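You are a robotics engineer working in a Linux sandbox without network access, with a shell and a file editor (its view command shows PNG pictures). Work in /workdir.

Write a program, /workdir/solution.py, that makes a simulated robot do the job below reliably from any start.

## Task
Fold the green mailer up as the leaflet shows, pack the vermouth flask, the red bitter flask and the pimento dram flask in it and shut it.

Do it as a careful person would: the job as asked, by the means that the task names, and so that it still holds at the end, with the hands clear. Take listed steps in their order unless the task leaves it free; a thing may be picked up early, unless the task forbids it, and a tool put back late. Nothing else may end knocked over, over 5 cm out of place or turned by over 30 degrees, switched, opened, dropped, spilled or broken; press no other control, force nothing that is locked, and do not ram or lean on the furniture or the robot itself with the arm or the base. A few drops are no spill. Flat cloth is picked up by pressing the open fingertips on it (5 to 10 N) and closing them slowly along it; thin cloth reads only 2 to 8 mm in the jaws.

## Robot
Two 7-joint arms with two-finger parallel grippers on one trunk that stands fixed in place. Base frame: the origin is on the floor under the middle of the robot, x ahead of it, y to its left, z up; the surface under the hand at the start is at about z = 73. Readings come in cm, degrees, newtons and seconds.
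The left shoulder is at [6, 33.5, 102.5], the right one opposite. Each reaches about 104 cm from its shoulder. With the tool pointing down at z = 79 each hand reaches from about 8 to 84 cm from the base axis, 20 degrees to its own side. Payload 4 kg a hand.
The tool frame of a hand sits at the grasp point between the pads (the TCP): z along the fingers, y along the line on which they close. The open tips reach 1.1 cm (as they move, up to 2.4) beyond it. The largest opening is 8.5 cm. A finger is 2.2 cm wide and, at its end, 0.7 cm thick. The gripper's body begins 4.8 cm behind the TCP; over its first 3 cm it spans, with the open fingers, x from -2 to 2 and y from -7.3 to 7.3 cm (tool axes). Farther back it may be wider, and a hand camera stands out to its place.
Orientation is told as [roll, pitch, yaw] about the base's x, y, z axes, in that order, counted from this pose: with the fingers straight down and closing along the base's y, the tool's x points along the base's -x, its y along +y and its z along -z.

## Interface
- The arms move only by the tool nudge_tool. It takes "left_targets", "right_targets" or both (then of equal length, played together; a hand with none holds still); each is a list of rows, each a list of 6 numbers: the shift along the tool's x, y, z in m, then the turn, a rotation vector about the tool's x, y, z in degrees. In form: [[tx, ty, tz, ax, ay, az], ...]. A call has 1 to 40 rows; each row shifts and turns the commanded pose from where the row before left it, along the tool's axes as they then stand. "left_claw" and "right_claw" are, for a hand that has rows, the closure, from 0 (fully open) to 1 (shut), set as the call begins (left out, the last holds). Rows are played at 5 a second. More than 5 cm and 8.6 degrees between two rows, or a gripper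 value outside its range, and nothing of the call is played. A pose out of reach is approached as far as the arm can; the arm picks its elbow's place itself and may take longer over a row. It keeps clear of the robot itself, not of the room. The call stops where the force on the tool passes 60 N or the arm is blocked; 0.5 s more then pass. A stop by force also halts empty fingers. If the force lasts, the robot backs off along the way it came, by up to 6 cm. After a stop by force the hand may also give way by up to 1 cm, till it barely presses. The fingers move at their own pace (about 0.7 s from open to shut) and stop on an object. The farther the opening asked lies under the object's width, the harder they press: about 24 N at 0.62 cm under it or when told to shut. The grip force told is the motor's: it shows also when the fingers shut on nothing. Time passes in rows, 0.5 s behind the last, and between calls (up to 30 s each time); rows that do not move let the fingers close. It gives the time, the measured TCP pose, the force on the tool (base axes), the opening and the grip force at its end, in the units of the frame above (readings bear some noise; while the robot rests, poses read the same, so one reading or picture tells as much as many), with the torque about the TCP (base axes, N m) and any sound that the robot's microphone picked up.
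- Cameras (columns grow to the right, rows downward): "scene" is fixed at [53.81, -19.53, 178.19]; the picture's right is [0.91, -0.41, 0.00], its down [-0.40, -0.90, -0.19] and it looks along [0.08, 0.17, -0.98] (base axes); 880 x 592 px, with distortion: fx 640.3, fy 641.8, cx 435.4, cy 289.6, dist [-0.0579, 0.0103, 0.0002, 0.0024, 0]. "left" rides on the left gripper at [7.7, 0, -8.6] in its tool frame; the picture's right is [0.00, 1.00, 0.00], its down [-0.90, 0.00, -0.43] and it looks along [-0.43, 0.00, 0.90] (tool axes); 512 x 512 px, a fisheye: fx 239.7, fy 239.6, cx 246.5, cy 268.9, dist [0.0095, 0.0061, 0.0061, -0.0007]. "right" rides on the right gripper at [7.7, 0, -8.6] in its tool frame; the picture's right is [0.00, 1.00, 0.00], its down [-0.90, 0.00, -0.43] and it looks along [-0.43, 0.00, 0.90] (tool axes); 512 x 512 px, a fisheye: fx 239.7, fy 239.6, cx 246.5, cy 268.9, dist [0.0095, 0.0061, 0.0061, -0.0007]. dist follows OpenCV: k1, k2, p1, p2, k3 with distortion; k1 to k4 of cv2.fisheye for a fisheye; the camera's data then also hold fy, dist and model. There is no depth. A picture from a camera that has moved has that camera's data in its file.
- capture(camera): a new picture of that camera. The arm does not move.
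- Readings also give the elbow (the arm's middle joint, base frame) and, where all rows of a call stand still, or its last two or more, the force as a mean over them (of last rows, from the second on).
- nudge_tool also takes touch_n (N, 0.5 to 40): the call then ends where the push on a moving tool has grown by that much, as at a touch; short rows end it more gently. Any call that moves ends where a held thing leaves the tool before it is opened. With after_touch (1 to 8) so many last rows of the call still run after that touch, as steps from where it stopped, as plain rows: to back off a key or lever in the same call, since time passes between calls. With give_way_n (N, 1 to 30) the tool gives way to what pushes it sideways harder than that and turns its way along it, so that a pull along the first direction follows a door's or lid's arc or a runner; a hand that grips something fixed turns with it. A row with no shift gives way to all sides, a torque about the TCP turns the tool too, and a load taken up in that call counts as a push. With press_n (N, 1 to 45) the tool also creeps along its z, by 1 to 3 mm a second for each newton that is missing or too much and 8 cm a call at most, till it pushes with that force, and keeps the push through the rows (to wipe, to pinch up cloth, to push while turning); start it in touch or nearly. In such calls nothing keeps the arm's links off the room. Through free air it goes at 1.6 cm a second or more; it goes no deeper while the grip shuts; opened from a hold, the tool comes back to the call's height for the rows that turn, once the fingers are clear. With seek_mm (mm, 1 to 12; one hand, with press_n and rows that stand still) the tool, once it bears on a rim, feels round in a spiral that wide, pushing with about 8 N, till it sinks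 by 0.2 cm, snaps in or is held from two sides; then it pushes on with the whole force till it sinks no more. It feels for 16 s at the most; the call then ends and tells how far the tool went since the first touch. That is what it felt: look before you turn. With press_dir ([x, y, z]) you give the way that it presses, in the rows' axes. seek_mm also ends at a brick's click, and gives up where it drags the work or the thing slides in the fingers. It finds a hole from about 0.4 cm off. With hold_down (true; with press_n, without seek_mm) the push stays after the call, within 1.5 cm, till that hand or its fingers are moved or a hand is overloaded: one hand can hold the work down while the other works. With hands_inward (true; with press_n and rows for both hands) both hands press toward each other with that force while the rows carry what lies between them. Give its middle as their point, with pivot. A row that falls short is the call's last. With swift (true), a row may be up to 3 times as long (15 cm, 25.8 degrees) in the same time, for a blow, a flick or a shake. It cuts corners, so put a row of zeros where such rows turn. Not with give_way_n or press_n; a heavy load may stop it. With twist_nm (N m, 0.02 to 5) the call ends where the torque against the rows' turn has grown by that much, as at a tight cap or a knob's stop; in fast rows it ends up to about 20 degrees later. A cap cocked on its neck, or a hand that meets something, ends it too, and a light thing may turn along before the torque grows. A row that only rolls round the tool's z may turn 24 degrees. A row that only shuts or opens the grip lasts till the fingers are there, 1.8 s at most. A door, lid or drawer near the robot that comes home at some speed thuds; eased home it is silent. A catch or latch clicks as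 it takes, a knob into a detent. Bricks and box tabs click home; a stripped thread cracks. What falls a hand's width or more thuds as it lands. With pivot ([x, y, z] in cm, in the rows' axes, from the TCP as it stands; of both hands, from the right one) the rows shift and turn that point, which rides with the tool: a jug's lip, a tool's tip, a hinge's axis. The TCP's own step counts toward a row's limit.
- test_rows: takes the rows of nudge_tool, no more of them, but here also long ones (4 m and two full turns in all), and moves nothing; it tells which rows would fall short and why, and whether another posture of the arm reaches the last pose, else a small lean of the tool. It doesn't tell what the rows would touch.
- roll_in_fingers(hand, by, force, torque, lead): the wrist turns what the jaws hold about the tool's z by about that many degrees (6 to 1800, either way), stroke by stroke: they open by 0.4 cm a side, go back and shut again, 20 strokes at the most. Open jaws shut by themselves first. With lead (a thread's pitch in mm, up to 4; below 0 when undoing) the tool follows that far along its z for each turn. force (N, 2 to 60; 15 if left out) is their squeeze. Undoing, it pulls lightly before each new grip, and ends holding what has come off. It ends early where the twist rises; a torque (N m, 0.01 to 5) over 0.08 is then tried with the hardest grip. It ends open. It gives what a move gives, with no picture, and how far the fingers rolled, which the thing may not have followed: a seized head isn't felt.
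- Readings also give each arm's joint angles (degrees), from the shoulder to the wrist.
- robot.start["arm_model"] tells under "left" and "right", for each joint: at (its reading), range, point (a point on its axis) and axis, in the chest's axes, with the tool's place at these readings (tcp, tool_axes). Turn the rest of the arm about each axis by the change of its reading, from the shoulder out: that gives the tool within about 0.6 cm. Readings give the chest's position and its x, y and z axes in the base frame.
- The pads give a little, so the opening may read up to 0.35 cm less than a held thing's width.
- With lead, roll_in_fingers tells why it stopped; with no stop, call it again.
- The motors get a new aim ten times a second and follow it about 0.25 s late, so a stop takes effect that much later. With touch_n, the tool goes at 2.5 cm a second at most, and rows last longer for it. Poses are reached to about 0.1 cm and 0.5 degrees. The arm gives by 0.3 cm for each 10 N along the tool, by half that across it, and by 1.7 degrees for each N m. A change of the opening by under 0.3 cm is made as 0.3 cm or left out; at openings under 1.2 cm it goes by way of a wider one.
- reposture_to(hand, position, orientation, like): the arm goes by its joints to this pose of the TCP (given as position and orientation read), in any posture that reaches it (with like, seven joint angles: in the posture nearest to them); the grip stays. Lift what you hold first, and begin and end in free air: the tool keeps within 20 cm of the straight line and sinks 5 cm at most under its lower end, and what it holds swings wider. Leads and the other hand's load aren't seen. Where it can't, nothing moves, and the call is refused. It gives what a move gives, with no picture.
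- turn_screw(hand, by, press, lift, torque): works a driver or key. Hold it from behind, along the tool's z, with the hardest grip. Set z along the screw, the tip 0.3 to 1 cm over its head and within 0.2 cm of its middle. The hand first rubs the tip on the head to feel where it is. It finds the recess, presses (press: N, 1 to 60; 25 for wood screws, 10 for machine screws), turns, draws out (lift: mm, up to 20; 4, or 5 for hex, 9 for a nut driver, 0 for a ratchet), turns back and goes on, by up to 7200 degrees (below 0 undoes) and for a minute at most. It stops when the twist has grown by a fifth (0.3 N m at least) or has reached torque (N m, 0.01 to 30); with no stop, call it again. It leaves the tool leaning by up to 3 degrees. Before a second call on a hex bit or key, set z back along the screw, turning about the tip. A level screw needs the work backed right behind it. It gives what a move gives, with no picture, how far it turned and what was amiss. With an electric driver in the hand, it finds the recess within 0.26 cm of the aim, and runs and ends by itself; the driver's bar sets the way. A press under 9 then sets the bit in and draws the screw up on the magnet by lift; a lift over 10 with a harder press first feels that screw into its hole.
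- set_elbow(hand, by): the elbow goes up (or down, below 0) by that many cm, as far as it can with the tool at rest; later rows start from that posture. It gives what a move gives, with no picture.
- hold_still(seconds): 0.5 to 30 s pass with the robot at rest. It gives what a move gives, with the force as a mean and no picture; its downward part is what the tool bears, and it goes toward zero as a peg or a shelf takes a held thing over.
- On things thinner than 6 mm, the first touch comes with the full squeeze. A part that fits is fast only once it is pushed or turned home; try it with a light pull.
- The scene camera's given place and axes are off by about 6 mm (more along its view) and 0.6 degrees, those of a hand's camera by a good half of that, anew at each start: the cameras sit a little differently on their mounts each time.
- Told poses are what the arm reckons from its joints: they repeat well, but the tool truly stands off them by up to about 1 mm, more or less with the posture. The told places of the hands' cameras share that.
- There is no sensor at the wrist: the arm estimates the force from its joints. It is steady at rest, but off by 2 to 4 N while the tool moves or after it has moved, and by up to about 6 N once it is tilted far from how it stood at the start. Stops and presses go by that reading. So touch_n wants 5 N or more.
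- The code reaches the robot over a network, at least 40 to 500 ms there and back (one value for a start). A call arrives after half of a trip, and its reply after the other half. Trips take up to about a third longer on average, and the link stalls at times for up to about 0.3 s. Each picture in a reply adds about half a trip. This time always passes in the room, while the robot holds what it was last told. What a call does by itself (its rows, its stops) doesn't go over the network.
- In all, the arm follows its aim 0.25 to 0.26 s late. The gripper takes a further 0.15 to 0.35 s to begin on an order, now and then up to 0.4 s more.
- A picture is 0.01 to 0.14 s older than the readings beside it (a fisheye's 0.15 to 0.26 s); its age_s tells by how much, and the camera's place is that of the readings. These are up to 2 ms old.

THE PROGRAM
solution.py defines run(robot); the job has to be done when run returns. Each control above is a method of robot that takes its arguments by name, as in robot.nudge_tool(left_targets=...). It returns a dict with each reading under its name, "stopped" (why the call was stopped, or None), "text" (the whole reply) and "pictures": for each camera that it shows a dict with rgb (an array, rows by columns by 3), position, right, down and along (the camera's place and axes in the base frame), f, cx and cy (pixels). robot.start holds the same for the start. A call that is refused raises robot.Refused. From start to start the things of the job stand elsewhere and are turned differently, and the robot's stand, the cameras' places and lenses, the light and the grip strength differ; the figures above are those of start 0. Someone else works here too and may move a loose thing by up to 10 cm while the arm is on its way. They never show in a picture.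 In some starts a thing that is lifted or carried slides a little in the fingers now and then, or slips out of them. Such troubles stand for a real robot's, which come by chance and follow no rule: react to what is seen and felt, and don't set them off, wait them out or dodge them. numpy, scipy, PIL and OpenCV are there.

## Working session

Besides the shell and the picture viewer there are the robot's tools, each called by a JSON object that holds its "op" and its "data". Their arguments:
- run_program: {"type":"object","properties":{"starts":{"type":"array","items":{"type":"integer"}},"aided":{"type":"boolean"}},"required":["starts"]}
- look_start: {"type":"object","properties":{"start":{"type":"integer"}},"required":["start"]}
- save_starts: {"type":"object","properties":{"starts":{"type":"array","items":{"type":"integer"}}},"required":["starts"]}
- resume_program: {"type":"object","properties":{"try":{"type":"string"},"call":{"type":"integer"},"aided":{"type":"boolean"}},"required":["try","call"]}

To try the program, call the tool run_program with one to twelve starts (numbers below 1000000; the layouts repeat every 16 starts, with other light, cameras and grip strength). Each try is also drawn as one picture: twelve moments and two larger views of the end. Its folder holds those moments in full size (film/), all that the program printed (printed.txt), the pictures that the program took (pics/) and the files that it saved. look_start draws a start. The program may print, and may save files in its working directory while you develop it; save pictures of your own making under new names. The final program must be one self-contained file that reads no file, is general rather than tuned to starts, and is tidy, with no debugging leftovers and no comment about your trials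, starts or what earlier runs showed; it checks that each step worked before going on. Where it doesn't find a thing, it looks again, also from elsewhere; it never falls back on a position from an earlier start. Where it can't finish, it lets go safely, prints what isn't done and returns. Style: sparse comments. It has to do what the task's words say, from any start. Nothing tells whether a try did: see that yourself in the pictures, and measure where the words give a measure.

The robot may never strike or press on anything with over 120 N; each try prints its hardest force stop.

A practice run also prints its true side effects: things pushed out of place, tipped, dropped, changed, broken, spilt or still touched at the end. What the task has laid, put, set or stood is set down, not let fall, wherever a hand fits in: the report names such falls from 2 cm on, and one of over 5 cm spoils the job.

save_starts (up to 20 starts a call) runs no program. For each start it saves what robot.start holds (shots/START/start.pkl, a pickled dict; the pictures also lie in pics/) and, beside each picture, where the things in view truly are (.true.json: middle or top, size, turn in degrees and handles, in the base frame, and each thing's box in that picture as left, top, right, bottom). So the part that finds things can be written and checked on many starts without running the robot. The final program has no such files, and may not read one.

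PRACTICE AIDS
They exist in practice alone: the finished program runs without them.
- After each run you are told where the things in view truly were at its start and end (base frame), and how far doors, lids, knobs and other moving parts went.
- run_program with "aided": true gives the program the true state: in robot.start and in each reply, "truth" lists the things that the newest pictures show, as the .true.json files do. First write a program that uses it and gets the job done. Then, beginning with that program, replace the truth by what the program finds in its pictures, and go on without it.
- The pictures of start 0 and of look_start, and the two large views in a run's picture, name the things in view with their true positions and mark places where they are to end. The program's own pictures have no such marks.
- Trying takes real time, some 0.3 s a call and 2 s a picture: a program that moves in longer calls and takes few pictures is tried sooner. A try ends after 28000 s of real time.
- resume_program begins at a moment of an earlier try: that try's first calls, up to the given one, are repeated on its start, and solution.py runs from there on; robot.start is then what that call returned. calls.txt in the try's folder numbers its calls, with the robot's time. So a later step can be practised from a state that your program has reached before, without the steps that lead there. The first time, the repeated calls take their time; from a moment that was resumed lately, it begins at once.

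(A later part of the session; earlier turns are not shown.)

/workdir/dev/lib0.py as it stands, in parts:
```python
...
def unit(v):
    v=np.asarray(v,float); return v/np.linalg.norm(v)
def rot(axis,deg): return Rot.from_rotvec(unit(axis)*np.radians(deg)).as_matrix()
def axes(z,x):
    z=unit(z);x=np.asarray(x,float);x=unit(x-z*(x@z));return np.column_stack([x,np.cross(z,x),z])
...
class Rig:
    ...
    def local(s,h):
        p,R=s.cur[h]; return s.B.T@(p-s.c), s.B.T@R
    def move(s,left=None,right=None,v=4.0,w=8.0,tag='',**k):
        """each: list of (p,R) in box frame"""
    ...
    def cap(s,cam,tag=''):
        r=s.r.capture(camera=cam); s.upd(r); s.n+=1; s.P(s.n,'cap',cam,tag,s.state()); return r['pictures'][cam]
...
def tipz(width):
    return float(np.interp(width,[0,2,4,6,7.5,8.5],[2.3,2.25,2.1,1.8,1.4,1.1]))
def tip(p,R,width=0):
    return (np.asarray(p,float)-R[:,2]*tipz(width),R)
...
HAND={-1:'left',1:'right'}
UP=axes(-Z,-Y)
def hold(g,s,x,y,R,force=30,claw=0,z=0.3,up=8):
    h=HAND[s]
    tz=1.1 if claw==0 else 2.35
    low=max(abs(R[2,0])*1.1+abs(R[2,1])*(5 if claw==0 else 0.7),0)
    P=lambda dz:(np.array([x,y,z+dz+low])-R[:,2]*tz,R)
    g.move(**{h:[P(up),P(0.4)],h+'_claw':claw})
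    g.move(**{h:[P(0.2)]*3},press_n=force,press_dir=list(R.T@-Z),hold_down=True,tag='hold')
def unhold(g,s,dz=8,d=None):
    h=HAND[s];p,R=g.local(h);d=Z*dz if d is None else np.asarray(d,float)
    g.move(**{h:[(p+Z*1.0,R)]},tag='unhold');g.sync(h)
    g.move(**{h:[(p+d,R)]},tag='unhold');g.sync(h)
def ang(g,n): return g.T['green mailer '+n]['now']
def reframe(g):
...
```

View /workdir/runs/012_start1/film.png

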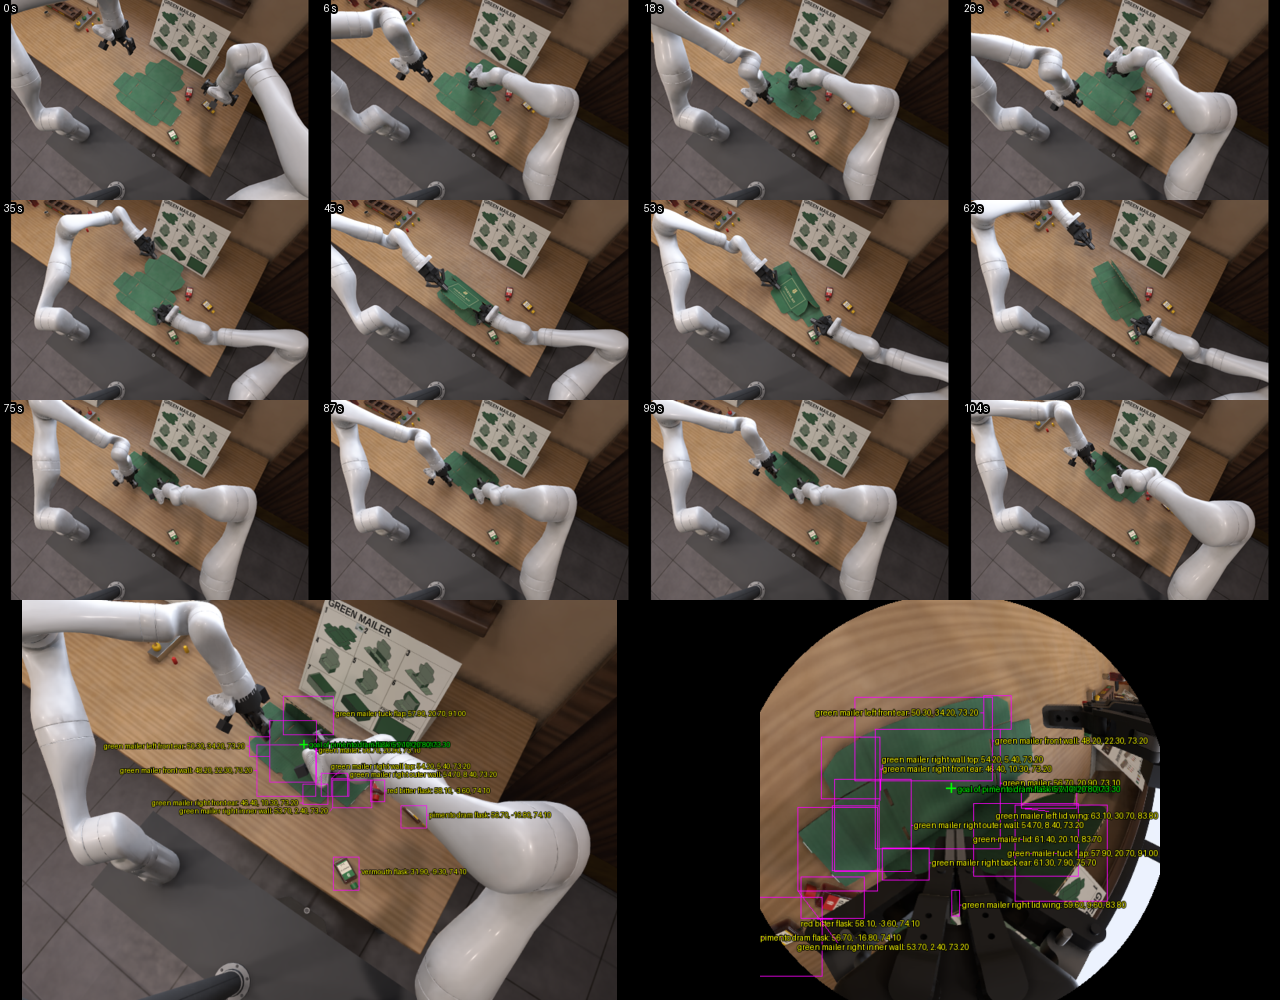

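```bash
cd /workdir
cat > dev/h_lib.py <<'E'
CAMIN={1:axes(-Z,-X),-1:axes(-Z,X)}
def lean(s,a,R): return rot(Y,s*a)@R
def pair(a,b,width,lean=0):
    y=unit(np.asarray(b,float)-a);z=rot(X,lean)@-Z;z=unit(z-y*(z@y));R=np.column_stack([np.cross(y,z),y,z])
    if R[1,0]>0: R=R@np.diag([-1,-1,1.])
    return ((np.asarray(a,float)+b)/2-z*tipz(width)+R[:,0]*1.1,R)
def ratchet(g,L,first,top,N,xc=-5.4,width=5.0):
    h=(width+0.7)/2;y0=-11.4+L
    def P(za,pa,zb,pb,ze):
        y=y0-math.sqrt(L*L-max(ze,0)**2)
        return pair([xc-h,y+pa,za],[xc+h,y+pb,zb],width)
    g.move(left=[P(6,-.5,6,-.9,0),P(.4,-.5,.4,-.9,0),P(-.08,-.3,-.08,-.7,0),P(-.08,0,-.08,-.4,0)],left_claw=1-width/8.5,tag='at')
    rows=[P(-.08,0,-.08,-.4,0)]*3+[P(z,0,-.03,-.4,z) for z in (first/2,first,first)]+[P(first,0,0,0,first),P(first,-.4,0,0,first)]
    a0=np.degrees(np.arcsin(first/L))
    for a in np.linspace(a0,top,9)[1:]:
        ze=L*np.sin(np.radians(a));lap=np.interp(a,[25,45],[first,max(first,1.3)])
        rows.append(P(ze-lap,np.interp(a,[15,30],[-.4,0]),ze-lap,0,ze))
    g.move(left=rows,tag='ratchet',press_n=N,press_dir=list(UP.T@Y))
    return P
def set_back(g):
    hold(g,1,-4,8.6,lean(1,35,CAMIN[1]),claw=1,force=35);reframe(g);c=g.c.copy()
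    P=ratchet(g,17.3,1.2,52,6)
    g.move(left=[P(17.3*np.sin(a)-1.3,0.2,17.3*np.sin(a)-1.3,0.2,17.3*np.sin(a)) for a in np.radians([45,35,25,15])]+[P(2,-3,2,-3,0),P(16,-3,16,-3,0)],tag='rel')
    unhold(g,1,16);g.cap('scene');reframe(g)
def back_over(g):
    hold(g,1,8.3,-4.3,lean(1,58,CAMIN[1]),claw=1,up=14,force=35);reframe(g)
    R=lean(-1,55,CAMIN[-1])
    def T(r,a,x=-6,d=None):
        if d is None: d=np.interp(a,[0,60,90,180],[2.7,2,1.25,1.2])
        a=np.radians(a)
        return (np.array([x,5.9+r*np.cos(a)+d*np.sin(a),0.15+r*np.sin(a)-d*np.cos(a)])-R[:,2]*2.35,R)
    p,_=T(19.5,13,x=-11)
    g.move(left=[(p+Z*14-X*8,R),(p-X*2+Z*1,R),(p,R),T(19.5,13,x=-7)],left_claw=1,tag='under')
    g.move(left=[T(np.interp(a,[13,40],[19.5,18]),a,x=np.interp(a,[13,40],[-7,-6])) for a in np.linspace(13,110,12)],tag='over')
    g.move(left=[T(r,110,x=-4) for r in (14,10,7,4.3)],tag='slide')
    g.move(left=[T(4.3,a,x=-4) for a in np.linspace(110,145,5)],tag='over')
    g.cap('scene')
    unhold(g,1,d=[12,0,4])
    g.move(left=[T(4.3,a,x=-4) for a in np.linspace(145,180,6)],tag='press')
    g.cap('scene')
    g.move(left=[T(4.3,a,x=-4) for a in np.linspace(170,70,8)],tag='rel')
    p,_=g.local('left');g.move(left=[(p-X*14+Y*2+Z*3,R)],tag='out')
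    g.cap('scene');reframe(g)
def front_over(g):
    g.move(left=[tip([-22,-4,14],lean(-1,30,rot(Z,45)@UP)),tip([-10,-14,12],UP)])
    R=lean(1,55,UP);g.move(right=[tip([20,0,12],R),tip([13,2.5,7],R)])
    hold(g,1,8,2.5,R,claw=1,up=3,force=35);reframe(g)
    ratchet(g,5.5,0.6,50,11,xc=4.9)
    if g.T['green mailer front wall']['now']<25: raise Exception('front')
    p,R=g.local('left');g.move(left=[(p-Y*3,R)],tag='off');reframe(g)
    def T(a,r=3.8,x=3,tilt=10,d=0.15):
        R=rot(Y,-tilt)@UP;a=np.radians(a)
        q=np.array([x,-5.9-r*np.cos(a)-d*np.sin(a),0.15+r*np.sin(a)-d*np.cos(a)])
        return (q-R@np.array([-1.1,0,2.35]),R)
    def push(a):
        if a<=90:
            p,R=T(a,r=5.4);return p-Z*np.interp(a,[15,56,90],[1.0,1.2,1.6]),R
        p,R=T(a,r=3.8);return p+Z*np.interp(a,[90,130],[0,0.15]),R
    p,R=push(15)
    g.move(left=[(p-Y*1.5,R)],left_claw=1)
    g.move(left=[push(a) for a in np.linspace(15,90,8)],tag='to90')
    g.move(left=[push(a) for a in np.linspace(100,178,8)],tag='to178')
    g.move(left=[push(a) for a in np.linspace(170,70,8)],tag='rel')
    p,R=g.local('left');g.move(left=[(p+Z*12-Y*1,R)],tag='up')
    unhold(g,1,d=[12,-2,8])
    g.cap('scene');reframe(g)
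def ears(g,s):
    h=HAND[s];R=lean(s,55,UP)
    for f in (-1,1):
        def T(a,r=4.2,z=2.0):
            a=np.radians(a);e=np.array([s*np.cos(a),-f*np.sin(a),0]);n=np.array([s*np.sin(a),f*np.cos(a),0])
            q=np.array([s*9.5,f*5.9,z])+r*e+n*0.15+np.array([s*0.4,1.1*np.clip(n[1]*4,-1,1),0])
            return tip(q,R)
        p,_=T(-18)
        g.move(**{h:[(p+X*s*4+Z*1,R),(p,R)],h+'_claw':1})
        g.move(**{h:[T(a) for a in np.linspace(-10,80,7)]},tag='ear')
        g.move(**{h:[T(a,r=3.8) for a in np.linspace(95,155,5)]},tag='ear')
        g.move(**{h:[T(a,r=3.8) for a in np.linspace(140,60,5)]+[tip([s*17.5,0,3],R)]},tag='rel')
def side_lift(g,s):
    h=HAND[s];R=CAMIN[s];L=11.75
    def T(r,a,drop=0):
        a=np.radians(a)
        return tip([s*(9.8+r*np.cos(a)+1.1),0,r*np.sin(a)-drop],R)
    g.move(**{h:[T(L+0.7,0,-6),T(L+0.7,0,-0.4),T(L+0.5,0,0.1),T(L+0.3,0,0.1)]},tag='at')
    g.move(**{h:[T(L-0.1,0,0.1),T(L-0.4,0,0.1),T(L-0.45,0,0.1)]+[T(L-np.interp(a,[0,60],[0.5,0.9]),a) for a in (3,8,15,24,33,42,51,60)]},tag='lift')
    g.move(**{h:[T(L-0.8,45),T(L,35),T(L+3,30)]},tag='rel')
def roll(g,s):
    h=HAND[s]
    R=lean(s,55,UP)
    def T(r,a):
        a=np.radians(a)
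        return tip([s*(9.8+r*np.cos(a)+0.55),0,0.15+r*np.sin(a)-0.55],R)
    g.move(**{h:[tip([s*24,0,6],R),tip([s*23,0,1.8],R),tip([s*20,0,1.8],R)]},tag='under')
    g.move(**{h:[T(np.interp(a,[15,60,90],[10.3,9,6.6]),a) for a in np.linspace(18,84,8)]},tag='up')
    def G(lam,w,zo,xo=9.95):
        R=lean(s,lam,UP);l=np.radians(lam)
        return tip([s*(xo-np.cos(l)*w/2),0,zo+np.sin(l)*w/2],R,w)
    w=4.5
    g.move(**{h:[G(55,w,3.9,xo=11.5)]*3+[G(55,w,3.8)],h+'_claw':1-w/8.5},tag='open')
    g.cap(h)
    for ls in ((48,40),(32,25),(17,10),(5,0)):
        g.move(**{h:[G(l,w,np.interp(l,[0,55],[2.3,3.8])) for l in ls]},tag='roll')
    g.cap(h)
    for w in (3.6,2.8,2.0,1.3):
        g.move(**{h:[G(0,w,2.0)]*2,h+'_claw':1-w/8.5},tag='close')
    g.move(**{h:[G(0,0.95,2.0)]*3,h+'_claw':1},tag='pinch')
    g.cap(h)
    g.move(**{h:[G(0,0.95,2.0)]*3,h+'_claw':0.7},tag='open')
    p,R=g.local(h);g.move(**{h:[(p+Z*10,R)]},tag='up')
def side(g,s):
    o=HAND[-s];R=lean(-s,35,CAMIN[-s])
    g.move(**{o:[tip([-s*3,-2.5,13],R)],o+'_claw':1})
    hold(g,-s,-s*2,-1,R,claw=1,up=6,force=35);reframe(g)
    ears(g,s)
    g.cap('scene');reframe(g)
    side_lift(g,s)
    roll(g,s)
    g.move(**{HAND[s]:[tip([s*20,-4,14],UP)]})
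    unhold(g,-s,d=[-s*6,-2,14])
    g.cap('scene');reframe(g)
E
cat > dev/h1.py <<'E'
def run(robot):
    g=Rig(robot);g.cap('scene');reframe(g)
    g.move(left=[tip([-16,-10,22],UP)])
    set_back(g)
    back_over(g)
    front_over(g)
    side(g,1)
E
python3 - <<'E'
s=open('/workdir/dev/lib0.py').read()
s=s.replace("g.move(**{h:[P(0.2)]*3},press_n=force","g.move(**{h:[P(0.1)]*5},press_n=force")
open('/workdir/dev/lib0.py','w').write(s)
E
cat dev/lib0.py dev/h_lib.py dev/h1.py > solution.py
```

```text
(no output)
```

{"op": "run_program", "data": {"starts": [1], "aided": true}}

```text
start 1: the program ran to its end; ended at 136 s after 75 calls; force stops 0; side effects: none; picture: runs/013_start1/film.png
truly, at the start (base frame, cm): green mailer middle [42.6, 16.0, 73.1], turned -94.0 degrees; vermouth flask middle [31.9, -9.3, 74.1], turned 152.0 degrees; green mailer inside top [43.0, 16.0, 73.3], turned -94.0 degrees; red bitter flask middle [57.6, -3.6, 74.1], turned 110.0 degrees; pimento dram flask middle [56.7, -16.8, 74.1], turned 165.0 degrees; green mailer right inner wall middle [41.4, -2.7, 73.1], turned to 0.0 degrees (shut 90.0, open 0.0); green mailer right wall top middle [41.6, 0.4, 73.1], turned to 0.0 degrees (shut 90.0, open 0.0); green mailer right back ear middle [50.3, 3.4, 73.1], turned to 0.0 degrees (shut 90.0, open 0.0); green mailer right lid wing middle [59.1, 4.2, 73.1], turned to 0.0 degrees (shut 90.0, open 0.0); green mailer right outer wall middle [41.8, 3.5, 73.1], turned to -0.0 degrees (shut 90.0, open 0.0); green mailer left outer wall middle [43.4, 28.6, 73.1], turned to -0.0 degrees (shut 90.0, open 0.0); green mailer left wall top middle [43.5, 31.7, 73.1], turned to 0.0 degrees (shut 90.0, open 0.0);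 green mailer left back ear middle [51.8, 27.6, 73.1], turned to 0.0 degrees (shut 90.0, open 0.0); green mailer left inner wall middle [43.7, 34.7, 73.1], turned to 0.0 degrees (shut 90.0, open 0.0); green mailer left front ear middle [34.8, 28.6, 73.1], turned to -0.0 degrees (shut 90.0, open 0.0); green mailer back wall middle [51.2, 15.5, 73.1], turned to -0.0 degrees (shut 90.0, open 0.0)
truly, at the end (base frame, cm): green mailer middle [42.6, 14.7, 73.2], turned -94.0 degrees; vermouth flask middle [32.0, -9.2, 74.1], turned 151.0 degrees; green mailer inside top [43.0, 14.7, 73.3], turned -94.0 degrees; red bitter flask middle [57.6, -3.6, 74.1], turned 110.0 degrees; pimento dram flask middle [56.7, -16.8, 74.1], turned 165.0 degrees; green mailer left front ear middle [35.6, 26.8, 75.5], turned to -35.8 degrees (shut 90.0, open 0.0); green mailer right inner wall middle [41.2, -4.0, 73.3], turned to -1.6 degrees (shut 90.0, open 0.0); green mailer right front ear middle [33.9, 3.7, 75.5], turned to -36.1 degrees (shut 90.0, open 0.0); green mailer left outer wall middle [43.5, 27.3, 73.2], turned to 0.0 degrees (shut 90.0, open 0.0); green mailer front wall middle [36.3, 15.2, 75.8], turned to 81.3 degrees (shut 90.0, open 0.0); green mailer right wall top middle [41.4, -0.9, 73.2], turned to 2.9 degrees (shut 90.0, open 0.0); green mailer left wall top middle [43.7, 30.3, 73.2], turned to -0.0 degrees (shut 90.0, open 0.0); green mailer right outer wall middle [41.7, 2.1, 73.2], turned to 0.2 degrees (shut 90.0, open 0.0); green mailer left inner wall middle [43.9, 33.4, 73.2], turned to -0.0 degrees (shut 90.0, open 0.0); green mailer left back ear middle [51.9, 26.1, 73.2], turned to 0.1 degrees (shut 90.0, open 0.0); green mailer right back ear middle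 [50.2, 2.0, 73.2], turned to 0.1 degrees (shut 90.0, open 0.0)
truly, parts that move: green mailer right inner wall turns from 90 (shut) to 0 (open) degrees: 0 at the start, -1.6 to 0 on the way, -1.6 at the end; green mailer right wall top turns from 90 (shut) to 0 (open) degrees: 0 at the start, 0 to 2.9 on the way, 2.9 at the end; green mailer right back ear turns from 90 (shut) to 0 (open) degrees: 0 at the start, 0 to 0.1 on the way, 0.1 at the end; green mailer right lid wing turns from 90 (shut) to 0 (open) degrees: 0 at the start, 0 to 0.1 on the way, 0.1 at the end; green mailer right outer wall turns from 90 (shut) to 0 (open) degrees: -0 at the start, -0 to 0.2 on the way, 0.2 at the end; green mailer left outer wall turns from 90 (shut) to 0 (open) degrees: -0 at the start, -0 to 0.2 on the way, 0 at the end; green mailer left wall top turns from 90 (shut) to 0 (open) degrees: 0 at the start, 0 to 0 on the way, -0 at the end; green mailer left back ear turns from 90 (shut) to 0 (open) degrees: 0 at the start, 0 to 0.1 on the way, 0.1 at the end
```

```bash
cd /workdir; for d in $(ls -d runs/* | tail -1); do echo $d; cut -c1-130 $d/log.txt | sed -E 's/ [a-zA-Z]+=-?1\b//g' | grep -v cap; done
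```

```text
runs/013_start1
2  t=2 l -15.99,-9.99,24.25 f-0,3,1 w8.5 | box 0.0,0.0,0.1 -94 t0  
3  t=6 r -2.68,8.68,3.38 f-0,1,1 w0.0 |  
4 hold t=7 r -2.82,8.75,2.84 f11,-7,34 w0.0 | box -0.2,0.1,0.2 -94 t0  
5 at t=10 l -5.41,-13.16,2.09 f-0,-4,10 w5.1 | box 0.0,0.0,0.2 -94 t0  
6 ratchet t=14 l -5.31,-5.44,14.31 f-1,1,-0 w5.0 | box -0.2,0.3,0.2 -93 t1 
7 rel t=17 l -5.40,-15.54,17.92 f1,2,-1 w5.0 | 
8 unhold t=18 r -2.75,8.90,2.87 f2,0,18 w0.0 | box -0.1,0.3,0.2 -93 t1 
9 unhold t=20 r -2.51,8.53,17.29 f-1,1,-0 w0.0 | box -0.0,0.2,0.2 -93 t0 
11  t=22 r 10.27,-4.36,2.85 f-1,3,1 w0.0 | box 0.0,0.0,0.2 -93 t0 
12 hold t=24 r 10.32,-4.38,2.41 f4,1,35 w0.0 | box -0.1,-0.0,0.1 -93 t0  
13 under t=29 l -8.83,25.44,3.52 f-2,0,-2 w0.0 | box 0.0,0.0,0.2 -93 t0  
14 over t=32 l -7.92,0.89,18.89 f-1,2,-1 w0.0 | box 0.0,0.0,0.1 -93 t0  
15 slide t=35 l -5.93,5.64,5.96 f-4,3,0 w0.0 |  
16 over t=37 l -5.93,3.10,4.98 f-3,3,1 w0.0 |  
18 unhold t=38 r 10.34,-4.38,2.45 f0,1,14 w0.0 | box 0.0,0.0,0.1 -94 t0  
19 unhold t=39 r 22.47,-4.37,5.78 f-3,1,-1 w0.0 | box 0.8,-0.4,0.2 -92 t0  
20 press t=41 l -5.88,1.66,2.71 f-2,2,1 w0.0 |  
22 rel t=44 l -5.94,9.09,4.97 f-4,1,-1 w0.0 |  
23 out t=46 l -19.93,11.10,8.07 f-3,1,1 w0.0 |  
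25  t=49 l -10.10,-14.01,14.37 f-0,4,-1 w0.0 | box 0.0,0.0,0.2 -92 t0  
26  t=53 r 14.78,2.52,8.24 f-1,1,2 w0.0 |  
27  t=54 r 9.87,2.53,2.56 f-1,3,0 w0.0 |  
28 hold t=56 r 9.86,2.59,2.12 f8,-2,36 w0.0 | box 0.0,0.0,0.1 -92 t0  
29 at t=59 l 4.86,-13.02,2.09 f-0,-4,8 w5.0 |  
30 ratchet t=62 l 4.72,-11.07,4.75 f-3,-13,3 w5.0 | box -0.1,0.5,0.1 -93 t0 F=35 
31 off t=63 l 4.93,-13.24,4.91 f0,2,-2 w5.0 | F=13 
32  t=65 l 2.74,-12.92,2.83 f-1,2,1 w0.0 | box 0.0,0.0,0.1 -93 t0 F=13 
33 to90 t=67 l 2.72,-6.64,6.56 f-2,-5,3 w0.0 | box -0.1,0.3,0.1 -94 t0 F=94 
34 to178 t=70 l 2.71,-3.07,4.55 f-6,-15,34 w0.0 | F=152 lfe=-42 rfe=-42 
35 rel t=72 l 2.70,-8.22,6.34 f-0,5,-2 w0.0 | F=82 lfe=-36 rfe=-36 
36 up t=74 l 2.68,-9.41,18.27 f-2,2,-1 w0.0 | F=81 lfe=-36 rfe=-36 
37 unhold t=75 r 9.80,2.74,2.14 f-1,5,17 w0.0 | F=81 lfe=-36 rfe=-36 
38 unhold t=76 r 22.02,-0.04,9.47 f-3,1,-1 w0.0 | box 0.9,-0.4,0.1 -94 t0 F=81 lfe=-36 rfe=-36 
40  t=80 l -4.29,-1.92,15.08 f-3,2,-2 w0.0 | box 0.0,0.0,0.1 -94 t0 F=81 lfe=-36 rfe=-36 
41  t=82 l -3.28,-0.21,3.47 f-3,1,-1 w0.0 | F=81 lfe=-36 rfe=-36 
42 hold t=84 l -3.29,-0.21,2.80 f-2,-2,35 w0.0 | F=81 lfe=-36 rfe=-36 
43  t=86 r 15.95,-8.59,3.48 f6,1,10 w0.0 | F=82 lfe=-36 rfe=-40 
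44 ear t=88 r 12.61,-2.63,3.26 f-0,1,0 w0.0 | box -0.0,0.1,0.1 -94 t0 F=81 lfe=-36 rfe=-36 
45 ear t=90 r 8.46,-3.09,3.22 f-1,3,-2 w0.0 | F=81 lfe=-36 rfe=-36 
46 rel t=92 r 19.45,-0.01,4.30 f-1,1,-0 w0.0 | F=81 lfe=-36 rfe=-36 
47  t=94 r 15.71,8.46,3.19 f1,2,0 w0.0 | F=81 lfe=-36 
48 ear t=96 r 12.64,2.58,3.23 f-1,2,0 w0.0 | F=81 lfe=-36 rfe=-36 
49 ear t=98 r 8.39,3.02,3.21 f-1,0,-1 w0.0 | F=81 lfe=-36 rfe=-36 
50 rel t=101 r 19.30,0.05,4.21 f-2,3,-0 w0.0 | F=81 lfe=-36 rfe=-36 
52 at t=105 r 23.07,0.11,2.39 f5,-2,9 w0.0 | box 0.0,0.0,0.1 -94 t0 F=81 lfe=-36 rfe=-36 
53 lift t=108 r 16.23,0.07,11.58 f-0,-0,-0 w0.0 | F=81 lfe=-36 rfe=-36 rt=3 ri=-2 
54 rel t=109 r 23.57,0.09,9.61 f-1,1,-1 w0.0 | F=81 lfe=-36 rfe=-36 rt=3 ri=-2 
55 under t=113 r 21.87,0.10,3.02 f0,2,-1 w0.0 | F=81 lfe=-36 rfe=-36 rt=3 ri=-2 
56 up t=116 r 12.91,0.07,7.84 f-1,2,-0 w0.0 | F=81 lfe=-36 rfe=-36 rt=3 ri=-2 
57 open t=117 r 10.24,0.02,6.71 f-0,1,-0 w4.5 | F=81 lfe=-36 rfe=-36 rt=3 ri=-2 
59 roll t=119 r 9.47,0.04,6.28 f-0,1,-0 w4.5 | F=81 lfe=-36 rfe=-36 rt=3 ri=-2 
60 roll t=120 r 8.77,0.04,5.60 f-0,-0,-1 w4.5 | F=81 lfe=-36 rfe=-36 rt=3 ri=-2 
61 roll t=121 r 8.04,0.02,4.85 f-0,2,1 w4.5 | F=81 lfe=-36 rfe=-36 rt=3 ri=-2 
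62 roll t=122 r 7.69,0.02,4.19 f0,-0,1 w4.5 | F=81 lfe=-36 rfe=-36 rt=3 ri=-2 
64 close t=123 r 8.08,-0.00,4.03 f-1,-1,1 w3.6 | F=81 lfe=-36 rfe=-36 rt=3 ri=-2 
65 close t=125 r 8.48,0.03,4.06 f-1,-1,-0 w2.8 | F=81 lfe=-36 rfe=-36 rt=3 ri=-2 
66 close t=126 r 8.94,0.03,4.13 f-2,-1,-0 w2.0 | F=81 lfe=-36 rfe=-36 rt=3 ri=-2 
67 close t=127 r 9.19,0.02,4.17 f-2,0,0 w1.3 | F=81 lfe=-36 rfe=-36 rt=3 ri=-2 
68 pinch t=129 r 9.39,0.03,4.14 f-2,0,1 w0.0 | F=81 lfe=-36 rfe=-36 rt=3 ri=-2 
70 open t=131 r 9.40,-0.02,4.15 f-2,0,1 w2.6 | F=81 lfe=-36 rfe=-36 rt=3 ri=-2 
71 up t=132 r 9.40,0.02,14.24 f0,2,0 w2.6 | F=81 lfe=-36 rfe=-36 rt=3 
72  t=134 r 20.01,-3.93,16.26 f-2,0,1 w2.6 | F=81 lfe=-36 rfe=-36 rt=3 ri=-2 
73 unhold t=134 l -3.39,-0.15,2.86 f-2,2,8 w0.0 | F=81 lfe=-36 rfe=-36 rt=3 ri=-2 
74 unhold t=136 l -9.20,-2.37,16.39 f-3,3,-1 w0.0 | box 0.0,0.0,0.2 -94 t0 F=81 lfe=-36 rfe=-36 rt=3 ri=-2 
```

```bash
cd /workdir
python3 - <<'E'
import re
s=open('/workdir/dev/lib0.py').read()
s=s.replace("return float(np.interp(width,[0,2,4,6,7.5,8.5],[2.3,2.25,2.1,1.8,1.4,1.1]))","return math.sqrt(5.7**2-(width/2-0.6)**2)-3.28")
open('/workdir/dev/lib0.py','w').write(s)
s=open('/workdir/dev/h_lib.py').read()
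def sub(name,new):
    global s
    m=re.search(r'^def %s\(.*?(?=^def |\Z)'%name,s,re.S|re.M); s=s[:m.start()]+new.lstrip('\n')+s[m.end():]
sub('set_back','''
def edge_lift(g,h,R,hinge,out,L,top,pen=(0.45,0.6),n=8):
    def T(r,a,drop=0):
        a=np.radians(a)
        return tip(np.asarray(hinge,float)+out*(r*np.cos(a)+0.7)+Z*(r*np.sin(a)-drop),R)
    g.move(**{h:[T(L+0.7,0,-6),T(L+0.7,0,-0.4),T(L+0.5,0,0.08),T(L+0.3,0,0.08)],h+'_claw':1},tag='at')
    g.move(**{h:[T(L-0.1,0,0.06),T(L-pen[0],0,0.06),T(L-pen[0],0,0.06)]+[T(L-np.interp(a,[0,top],pen),a) for a in [2]+list(np.linspace(0,top,n+1)[1:])]},tag='lift')
    g.move(**{h:[T(L-pen[0],top*.75),T(L,top*.55),T(L+3,top*.5)]},tag='rel')
def set_back(g):
    hold(g,1,-4,8.6,lean(1,35,CAMIN[1]),claw=1,force=35);reframe(g)
    edge_lift(g,'left',CAMIN[-1],[-4,5.9,0],-Y,17.3,55)
    p,R=g.local('left');g.move(left=[(p+Z*6-X*10,R)])
    unhold(g,1,16);g.cap('scene');reframe(g)
    if ang(g,'back wall')<10: raise Exception('back')
''')
s=s.replace("""    unhold(g,1,d=[12,0,4])
    g.move(left=[T(4.3,a,x=-4) for a in np.linspace(145,180,6)],tag='press')
    g.cap('scene')
    g.move(left=[T(4.3,a,x=-4) for a in np.linspace(170,70,8)],tag='rel')
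    p,_=g.local('left');g.move(left=[(p-X*14+Y*2+Z*3,R)],tag='out')
""","""    g.move(left=[T(4.3,a,x=-4) for a in np.linspace(140,60,8)],tag='rel')
    p,_=g.local('left');g.move(left=[(p-X*14+Y*2+Z*3,R)],tag='out')
    unhold(g,1,d=[8,0,4])
""").replace("np.linspace(110,145,5)]","np.linspace(110,148,5)]")
s=s.replace("""    g.move(left=[push(a) for a in np.linspace(100,178,8)],tag='to178')
    g.move(left=[push(a) for a in np.linspace(170,70,8)],tag='rel')""","""    g.move(left=[push(a) for a in np.linspace(100,135,4)],tag='to135')
    g.move(left=[push(140)],tag='to140')
    g.move(left=[push(145)],tag='to145')
    g.move(left=[push(a) for a in np.linspace(135,60,7)],tag='rel')""")
s=s.replace("P(-.08,-.3,-.08,-.7,0),P(-.08,0,-.08,-.4,0)]","P(-.05,-.3,-.05,-.7,0),P(-.05,0,-.05,-.4,0)]").replace("rows=[P(-.08,0,-.08,-.4,0)]*3","rows=[P(-.05,0,-.05,-.4,0)]*3")
s=s.replace("""        def T(a,r=4.2,z=2.0):""","""        def T(a,r=4.2,z=2.8):""").replace("q=np.array([s*9.5,f*5.9,z])","q=np.array([s*9.5,f*(5.9+0.23*z),z])").replace("p,_=T(-18)","p,_=T(-25)").replace("np.linspace(-10,80,7)","np.linspace(-15,80,7)")
sub('side_lift','''
def side_lift(g,s):
    edge_lift(g,HAND[s],UP,[s*9.8,0,0],X*s,11.75,60,pen=(0.45,0.8))
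''')
sub('roll','''
def roll(g,s):
    h=HAND[s]
    R=lean(s,55,UP)
    def T(r,a):
        a=np.radians(a)
        return tip([s*(9.8+r*np.cos(a)+0.55),0,0.15+r*np.sin(a)-0.55],R)
    g.move(**{h:[tip([s*24,0,6],R),tip([s*23,0,1.8],R),tip([s*20,0,1.8],R)]},tag='under')
    g.move(**{h:[T(10.3,a) for a in np.linspace(18,80,8)]},tag='up')
    def G(lam,w,zo,xo=9.95):
        R=lean(s,lam,UP);l=np.radians(lam)
        return tip([s*(xo-np.cos(l)*w/2),0,zo+np.sin(l)*w/2],R,w)
    w=5.2
    def I(f,lam,r):
        f,l=np.radians([f,lam]);back=0.7*max(np.cos(f+l),0)
        x=9.55-r*np.sin(f)+(0.3+back)*np.cos(f);z=5.8+r*np.cos(f)+(0.3+back)*np.sin(f)
        return G(lam,w,z-w*np.sin(l),max(x+w*np.cos(l),9.95))
    p,_=I(0,55,4.6)
    g.move(**{h:[(p+X*s*2.2,R)]*3+[(p,R)],h+'_claw':1-w/8.5},tag='open')
    g.cap(h)
    for q in ((15,48,4.8),(30,41,4.8),(45,35,4.8),(70,33,4.2),(90,27,4.2),(110,15,4.6)):
        g.move(**{h:[I(*q)]},tag='roll%d'%q[0])
    g.move(**{h:[G(5,w,2.6),G(0,w,2.4)]},tag='roll')
    g.cap(h)
    for w in (4.2,3.3,2.5,1.8,1.3):
        g.move(**{h:[G(0,w,2.0)]*2,h+'_claw':1-w/8.5},tag='close')
    g.move(**{h:[G(0,0.95,2.0)]*3,h+'_claw':1},tag='pinch')
    g.cap(h)
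    g.move(**{h:[G(0,0.95,2.0)]*3,h+'_claw':0.7},tag='open')
    p,R=g.local(h);g.move(**{h:[(p+Z*10,R)]},tag='up')
''')
open('/workdir/dev/h_lib.py','w').write(s)
E
cat > dev/show.sh <<'E'
#!/bin/bash
# usage: show.sh [n last runs] [from line]
cd /workdir; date
for d in $(ls -d runs/* | tail -${1:-1}); do echo $d; tail -n +${2:-1} $d/log.txt | sed -E 's/ [a-zA-Z]+=-?[12]\b//g; s/ t=[0-9]+//; s/ t0 / /; s/ +/ /g' | grep -Ev "^[0-9]+ (cap|unhold|[lr] )" | cut -c1-150; done
E
chmod +x dev/show.sh; cat dev/lib0.py dev/h_lib.py dev/h1.py > solution.py
```

```text
(no output)
```

{"op": "run_program", "data": {"starts": [1], "aided": true}}

```text
start 1: the program crashed; ended at 21 s after 11 calls; force stops 0; side effects: none; picture: runs/014_start1/film.png
truly, at the start (base frame, cm): green mailer middle [42.6, 16.0, 73.1], turned -94.0 degrees; vermouth flask middle [31.9, -9.3, 74.1], turned 152.0 degrees; green mailer inside top [43.0, 16.0, 73.3], turned -94.0 degrees; red bitter flask middle [57.6, -3.6, 74.1], turned 110.0 degrees; pimento dram flask middle [56.7, -16.8, 74.1], turned 165.0 degrees; green mailer right inner wall middle [41.4, -2.7, 73.1], turned to 0.0 degrees (shut 90.0, open 0.0); green mailer right wall top middle [41.6, 0.4, 73.1], turned to 0.0 degrees (shut 90.0, open 0.0); green mailer right back ear middle [50.3, 3.4, 73.1], turned to 0.0 degrees (shut 90.0, open 0.0); green mailer right lid wing middle [59.1, 4.2, 73.1], turned to 0.0 degrees (shut 90.0, open 0.0); green mailer right outer wall middle [41.8, 3.5, 73.1], turned to -0.0 degrees (shut 90.0, open 0.0); green mailer left outer wall middle [43.4, 28.6, 73.1], turned to -0.0 degrees (shut 90.0, open 0.0); green mailer left wall top middle [43.5, 31.7, 73.1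], turned to 0.0 degrees (shut 90.0, open 0.0); green mailer left back ear middle [51.8, 27.6, 73.1], turned to 0.0 degrees (shut 90.0, open 0.0); green mailer left inner wall middle [43.7, 34.7, 73.1], turned to 0.0 degrees (shut 90.0, open 0.0); green mailer left front ear middle [34.8, 28.6, 73.1], turned to -0.0 degrees (shut 90.0, open 0.0); green mailer back wall middle [51.2, 15.5, 73.1], turned to -0.0 degrees (shut 90.0, open 0.0)
truly, at the end (base frame, cm): green mailer middle [42.7, 16.2, 73.2], turned -94.0 degrees; vermouth flask middle [31.9, -9.3, 74.1], turned 152.0 degrees; green mailer inside top [43.1, 16.1, 73.3], turned -94.0 degrees; red bitter flask middle [57.6, -3.6, 74.1], turned 110.0 degrees; pimento dram flask middle [56.7, -16.8, 74.1], turned 165.0 degrees; green mailer back wall middle [51.4, 15.6, 73.1], turned to -0.0 degrees (shut 90.0, open 0.0); green mailer left front ear middle [35.0, 28.8, 73.2], turned to 0.0 degrees (shut 90.0, open 0.0); green mailer lid middle [59.8, 15.1, 73.2], turned to 0.0 degrees (shut 90.0, open 0.0); green mailer left back ear middle [52.0, 27.7, 73.2], turned to 0.1 degrees (shut 90.0, open 0.0); green mailer left lid wing middle [60.6, 25.8, 73.2], turned to 0.1 degrees (shut 90.0, open 0.0); green mailer left outer wall middle [43.5, 28.7, 73.2], turned to 0.7 degrees (shut 90.0, open 0.0); green mailer left wall top middle [43.7, 31.8, 73.2], turned to -0.0 degrees (shut 90.0, open 0.0); green mailer left inner wall middle [43.9, 34.8, 73.3], turned to -0.0 degrees (shut 90.0, open 0.0); green mailer right back ear middle [50.5, 3.6, 73.2], turned to 0.0 degrees (shut 90.0, open 0.0); green mailer front wall middle [34.1, 16.7, 73.2], turned to 1.2 degrees (shut 90.0, open 0.0); green mailer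 right lid wing middle [59.3, 4.4, 73.2], turned to 0.1 degrees (shut 90.0, open 0.0)
truly, parts that move: green mailer right inner wall turns from 90 (shut) to 0 (open) degrees: 0 at the start, 0 to 0 on the way, 0 at the end; green mailer right wall top turns from 90 (shut) to 0 (open) degrees: 0 at the start, 0 to 0 on the way, 0 at the end; green mailer right back ear turns from 90 (shut) to 0 (open) degrees: 0 at the start, 0 to 0 on the way, 0 at the end; green mailer right lid wing turns from 90 (shut) to 0 (open) degrees: 0 at the start, 0 to 0.1 on the way, 0.1 at the end; green mailer right outer wall turns from 90 (shut) to 0 (open) degrees: -0 at the start, -0 to 0.7 on the way, 0.7 at the end; green mailer left outer wall turns from 90 (shut) to 0 (open) degrees: -0 at the start, -0 to 0.8 on the way, 0.7 at the end; green mailer left wall top turns from 90 (shut) to 0 (open) degrees: 0 at the start, 0 to 0 on the way, -0 at the end; green mailer left back ear turns from 90 (shut) to 0 (open) degrees: 0 at the start, 0 to 0.1 on the way, 0.1 at the end
Traceback (most recent call last):
  File "solution.py", line 240, in run
    set_back(g)
    ~~~~~~~~^^^
  File "solution.py", line 140, in set_back
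    if ang(g,'back wall')<10: raise Exception('back')
                              ^^^^^^^^^^^^^^^^^^^^^^^
Exception: back
```

```bash
/workdir/dev/show.sh
```

```text
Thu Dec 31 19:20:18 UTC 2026
runs/014_start1
4 hold r -2.81,8.72,2.84 f10,-6,34 w0.0 | box -0.2,0.1,0.2 -94 
5 at l -3.94,-12.52,2.40 f1,2,5 w0.0 | box 0.0,0.0,0.2 -94 
6 lift l -4.02,-4.35,16.16 f1,2,1 w0.0 | box -0.1,0.1,0.2 -94 
7 rel l -4.00,-12.84,11.79 f-1,4,-1 w0.0 | 
```

```bash
cd /workdir && cat > dev/i1.py <<'E'
def note(g,*a): print(*a,file=g.res,flush=True)
def res(g):
    t=g.seen.get('green mailer front wall');b=g.seen.get('green mailer back wall');f=g.B.T@g.last['left_ft_force']
    ze=None if t is None else 2*t['centre'][2]-t['pivot'][2]-73.15
    return 'ze=%.1f F=%.1f B=%s f=%.0f,%.0f dy=%.2f'%(ze,t['now'],b and b['now'],f[1],f[2],(g.B.T@(b['pivot']-g.c))[1]-5.9 if b else 9)
def trial(g,mode,pen,z0,n,H=2.0,L=17.3):
    reframe(g);w=5
    def P(z,p):
        y=-11.4+L-math.sqrt(L*L-max(z,0)**2)+p
        if mode=='thin': return tip([-4,y-0.7,z],CAMIN[-1])
        if mode=='wide': return tip([-4,y-1.1,z],UP)
        if mode=='A': return pair([-7,y,z],[-7+5.7,y-0.5,z+0.1],w)
    g.move(left=[P(3,-.8),P(0.4,-.8),P(z0,-.5),P(z0,-.3)],left_claw=1 if mode!='A' else 1-w/8.5)
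    g.move(left=[P(z0,0),P(z0,pen),P(z0,pen)]);a=res(g)
    g.move(left=[P(z,pen) for z in np.linspace(z0,H,n+1)[1:]]);b=res(g)
    g.move(left=[P(H,pen)]*8);c=res(g)
    note(g,mode,pen,z0,n,'|',a[a.index('f='):],'|',b,'|',c[:7])
    g.move(left=[P(H,-1)])
def run(robot):
    g=Rig(robot);g.res=open('res.txt','w');g.cap('scene');reframe(g)
    g.move(left=[tip([-6,-13,12],UP)])
    hold(g,1,-4,8.6,lean(1,35,CAMIN[1]),claw=1,force=35)
    g.cap('scene');g.cap('left');reframe(g)
    for mode,pens in (('A',(0.1,0.2,0.35,0.5)),('wide',(0.15,0.35)),('thin',(0.2,0.35,0.5,0.8))):
        for pen in pens: trial(g,mode,pen,-0.06,4)
        trial(g,mode,0.35,-0.06,12)
        trial(g,mode,0.35,0.06,4)
        trial(g,mode,0.35,-0.06,1)
E
cat dev/lib0.py dev/h_lib.py dev/i1.py > solution.py
```

```text
(no output)
```

{"op": "run_program", "data": {"starts": [1], "aided": true}}

```text
start 1: the program ran to its end; ended at 159 s after 101 calls; force stops 0; side effects: kit box back is still touched; picture: runs/015_start1/film.png
truly, at the start (base frame, cm): green mailer middle [42.6, 16.0, 73.1], turned -94.0 degrees; vermouth flask middle [31.9, -9.3, 74.1], turned 152.0 degrees; green mailer inside top [43.0, 16.0, 73.3], turned -94.0 degrees; red bitter flask middle [57.6, -3.6, 74.1], turned 110.0 degrees; pimento dram flask middle [56.7, -16.8, 74.1], turned 165.0 degrees; green mailer right inner wall middle [41.4, -2.7, 73.1], turned to 0.0 degrees (shut 90.0, open 0.0); green mailer right wall top middle [41.6, 0.4, 73.1], turned to 0.0 degrees (shut 90.0, open 0.0); green mailer right back ear middle [50.3, 3.4, 73.1], turned to 0.0 degrees (shut 90.0, open 0.0); green mailer right lid wing middle [59.1, 4.2, 73.1], turned to 0.0 degrees (shut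 90.0, open 0.0); green mailer right outer wall middle [41.8, 3.5, 73.1], turned to -0.0 degrees (shut 90.0, open 0.0); green mailer left outer wall middle [43.4, 28.6, 73.1], turned to -0.0 degrees (shut 90.0, open 0.0); green mailer left wall top middle [43.5, 31.7, 73.1], turned to 0.0 degrees (shut 90.0, open 0.0); green mailer left back ear middle [51.8, 27.6, 73.1], turned to 0.0 degrees (shut 90.0, open 0.0); green mailer left inner wall middle [43.7, 34.7, 73.1], turned to 0.0 degrees (shut 90.0, open 0.0); green mailer left front ear middle [34.8, 28.6, 73.1], turned to -0.0 degrees (shut 90.0, open 0.0); green mailer back wall middle [51.2, 15.5, 73.1], turned to -0.0 degrees (shut 90.0, open 0.0)
truly, at the end (base frame, cm): green mailer middle [43.1, 16.7, 73.2], turned -95.0 degrees; vermouth flask middle [31.9, -9.3, 74.1], turned 152.0 degrees; green mailer inside top [43.5, 16.6, 73.3], turned -95.0 degrees; red bitter flask middle [57.6, -3.6, 74.1], turned 110.0 degrees; pimento dram flask middle [56.7, -16.8, 74.1], turned 165.0 degrees; green mailer back wall middle [51.7, 16.0, 73.1], turned to 0.0 degrees (shut 90.0, open 0.0); green mailer front wall middle [34.5, 17.4, 73.2], turned to 1.1 degrees (shut 90.0, open 0.0); green mailer lid middle [60.2, 15.3, 73.1], turned to 0.0 degrees (shut 90.0, open 0.0); green mailer left back ear middle [52.6, 28.1, 73.2], turned to 0.1 degrees (shut 90.0, open 0.0); green mailer left front ear middle [35.6, 29.4, 73.2], turned to -0.0 degrees (shut 90.0, open 0.0); green mailer left lid wing middle [61.2, 26.0, 73.2], turned to 0.1 degrees (shut 90.0, open 0.0); green mailer left outer wall middle [44.1, 29.2, 73.2], turned to 0.7 degrees (shut 90.0, open 0.0); green mailer right back ear middle [50.6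, 3.9, 73.2], turned to 0.1 degrees (shut 90.0, open 0.0); green mailer right lid wing middle [59.5, 4.6, 73.2], turned to 0.1 degrees (shut 90.0, open 0.0); green mailer left wall top middle [44.4, 32.3, 73.2], turned to -0.0 degrees (shut 90.0, open 0.0); green mailer tuck flap middle [68.3, 14.7, 73.2], turned to -0.0 degrees (shut 90.0, open 0.0)
truly, parts that move: green mailer right inner wall turns from 90 (shut) to 0 (open) degrees: 0 at the start, 0 to 0 on the way, 0 at the end; green mailer right wall top turns from 90 (shut) to 0 (open) degrees: 0 at the start, 0 to 0 on the way, 0 at the end; green mailer right back ear turns from 90 (shut) to 0 (open) degrees: 0 at the start, 0 to 0.1 on the way, 0.1 at the end; green mailer right lid wing turns from 90 (shut) to 0 (open) degrees: 0 at the start, 0 to 0.1 on the way, 0.1 at the end; green mailer right outer wall turns from 90 (shut) to 0 (open) degrees: -0 at the start, -0 to -0 on the way, -0 at the end; green mailer left outer wall turns from 90 (shut) to 0 (open) degrees: -0 at the start, -0 to 1.2 on the way, 0.7 at the end; green mailer left wall top turns from 90 (shut) to 0 (open) degrees: 0 at the start, 0 to 0 on the way, -0 at the end; green mailer left back ear turns from 90 (shut) to 0 (open) degrees: 0 at the start, 0 to 0.1 on the way, 0.1 at the end
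```

```bash
cd /workdir; cat $(ls -d runs/* | tail -1)/res.txt
```

```text
A 0.1 -0.06 4 | f=-0,3 dy=0.01 | ze=0.0 F=-0.0 B=0.2 f=1,-1 dy=0.01 | ze=0.0 
A 0.2 -0.06 4 | f=-3,6 dy=0.01 | ze=2.0 F=1.5 B=6.1 f=-2,-2 dy=0.01 | ze=2.0 
A 0.35 -0.06 4 | f=-4,4 dy=0.01 | ze=2.0 F=1.5 B=6.2 f=-1,-1 dy=0.01 | ze=2.0 
A 0.5 -0.06 4 | f=-8,6 dy=0.01 | ze=1.8 F=1.4 B=5.9 f=-5,-1 dy=0.11 | ze=1.8 
A 0.35 -0.06 12 | f=-4,4 dy=0.01 | ze=1.8 F=1.4 B=5.9 f=-2,-2 dy=0.01 | ze=1.8 
A 0.35 0.06 4 | f=-3,3 dy=0.01 | ze=1.8 F=1.4 B=5.9 f=-4,-2 dy=0.01 | ze=1.8 
A 0.35 -0.06 1 | f=-5,7 dy=0.01 | ze=2.0 F=1.4 B=5.8 f=-3,-2 dy=0.01 | ze=1.8 
wide 0.15 -0.06 4 | f=-4,8 dy=-0.09 | ze=1.8 F=1.5 B=6.0 f=-1,-2 dy=0.01 | ze=1.8 
wide 0.35 -0.06 4 | f=-6,7 dy=0.01 | ze=2.0 F=1.5 B=6.1 f=-3,-1 dy=0.01 | ze=2.0 
wide 0.35 -0.06 12 | f=-6,7 dy=0.01 | ze=1.8 F=1.5 B=6.0 f=-3,-2 dy=0.01 | ze=1.8 
wide 0.35 0.06 4 | f=-5,5 dy=0.01 | ze=1.8 F=1.4 B=5.9 f=-3,-1 dy=0.01 | ze=1.8 
wide 0.35 -0.06 1 | f=-6,5 dy=0.01 | ze=1.8 F=1.4 B=5.9 f=-5,-0 dy=0.01 | ze=1.8 
thin 0.2 -0.06 4 | f=-4,7 dy=0.02 | ze=0.2 F=1.2 B=0.2 f=1,-1 dy=0.02 | ze=0.2 
thin 0.35 -0.06 4 | f=-4,6 dy=0.02 | ze=2.0 F=1.6 B=6.2 f=-1,-2 dy=0.02 | ze=2.0 
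thin 0.5 -0.06 4 | f=-6,4 dy=0.02 | ze=1.8 F=1.7 B=5.9 f=-2,-2 dy=0.01 | ze=2.0 
thin 0.8 -0.06 4 | f=-9,5 dy=0.01 | ze=1.8 F=2.0 B=5.9 f=-9,-2 dy=0.11 | ze=1.8 
thin 0.35 -0.06 12 | f=-5,4 dy=0.01 | ze=2.0 F=1.6 B=5.8 f=-3,-2 dy=0.01 | ze=2.0 
thin 0.35 0.06 4 | f=-4,2 dy=0.02 | ze=1.8 F=1.7 B=5.9 f=-3,-0 dy=0.02 | ze=1.8 
thin 0.35 -0.06 1 | f=-5,8 dy=0.02 | ze=2.0 F=1.7 B=6.1 f=-3,-3 dy=0.02 | ze=2.0 
```

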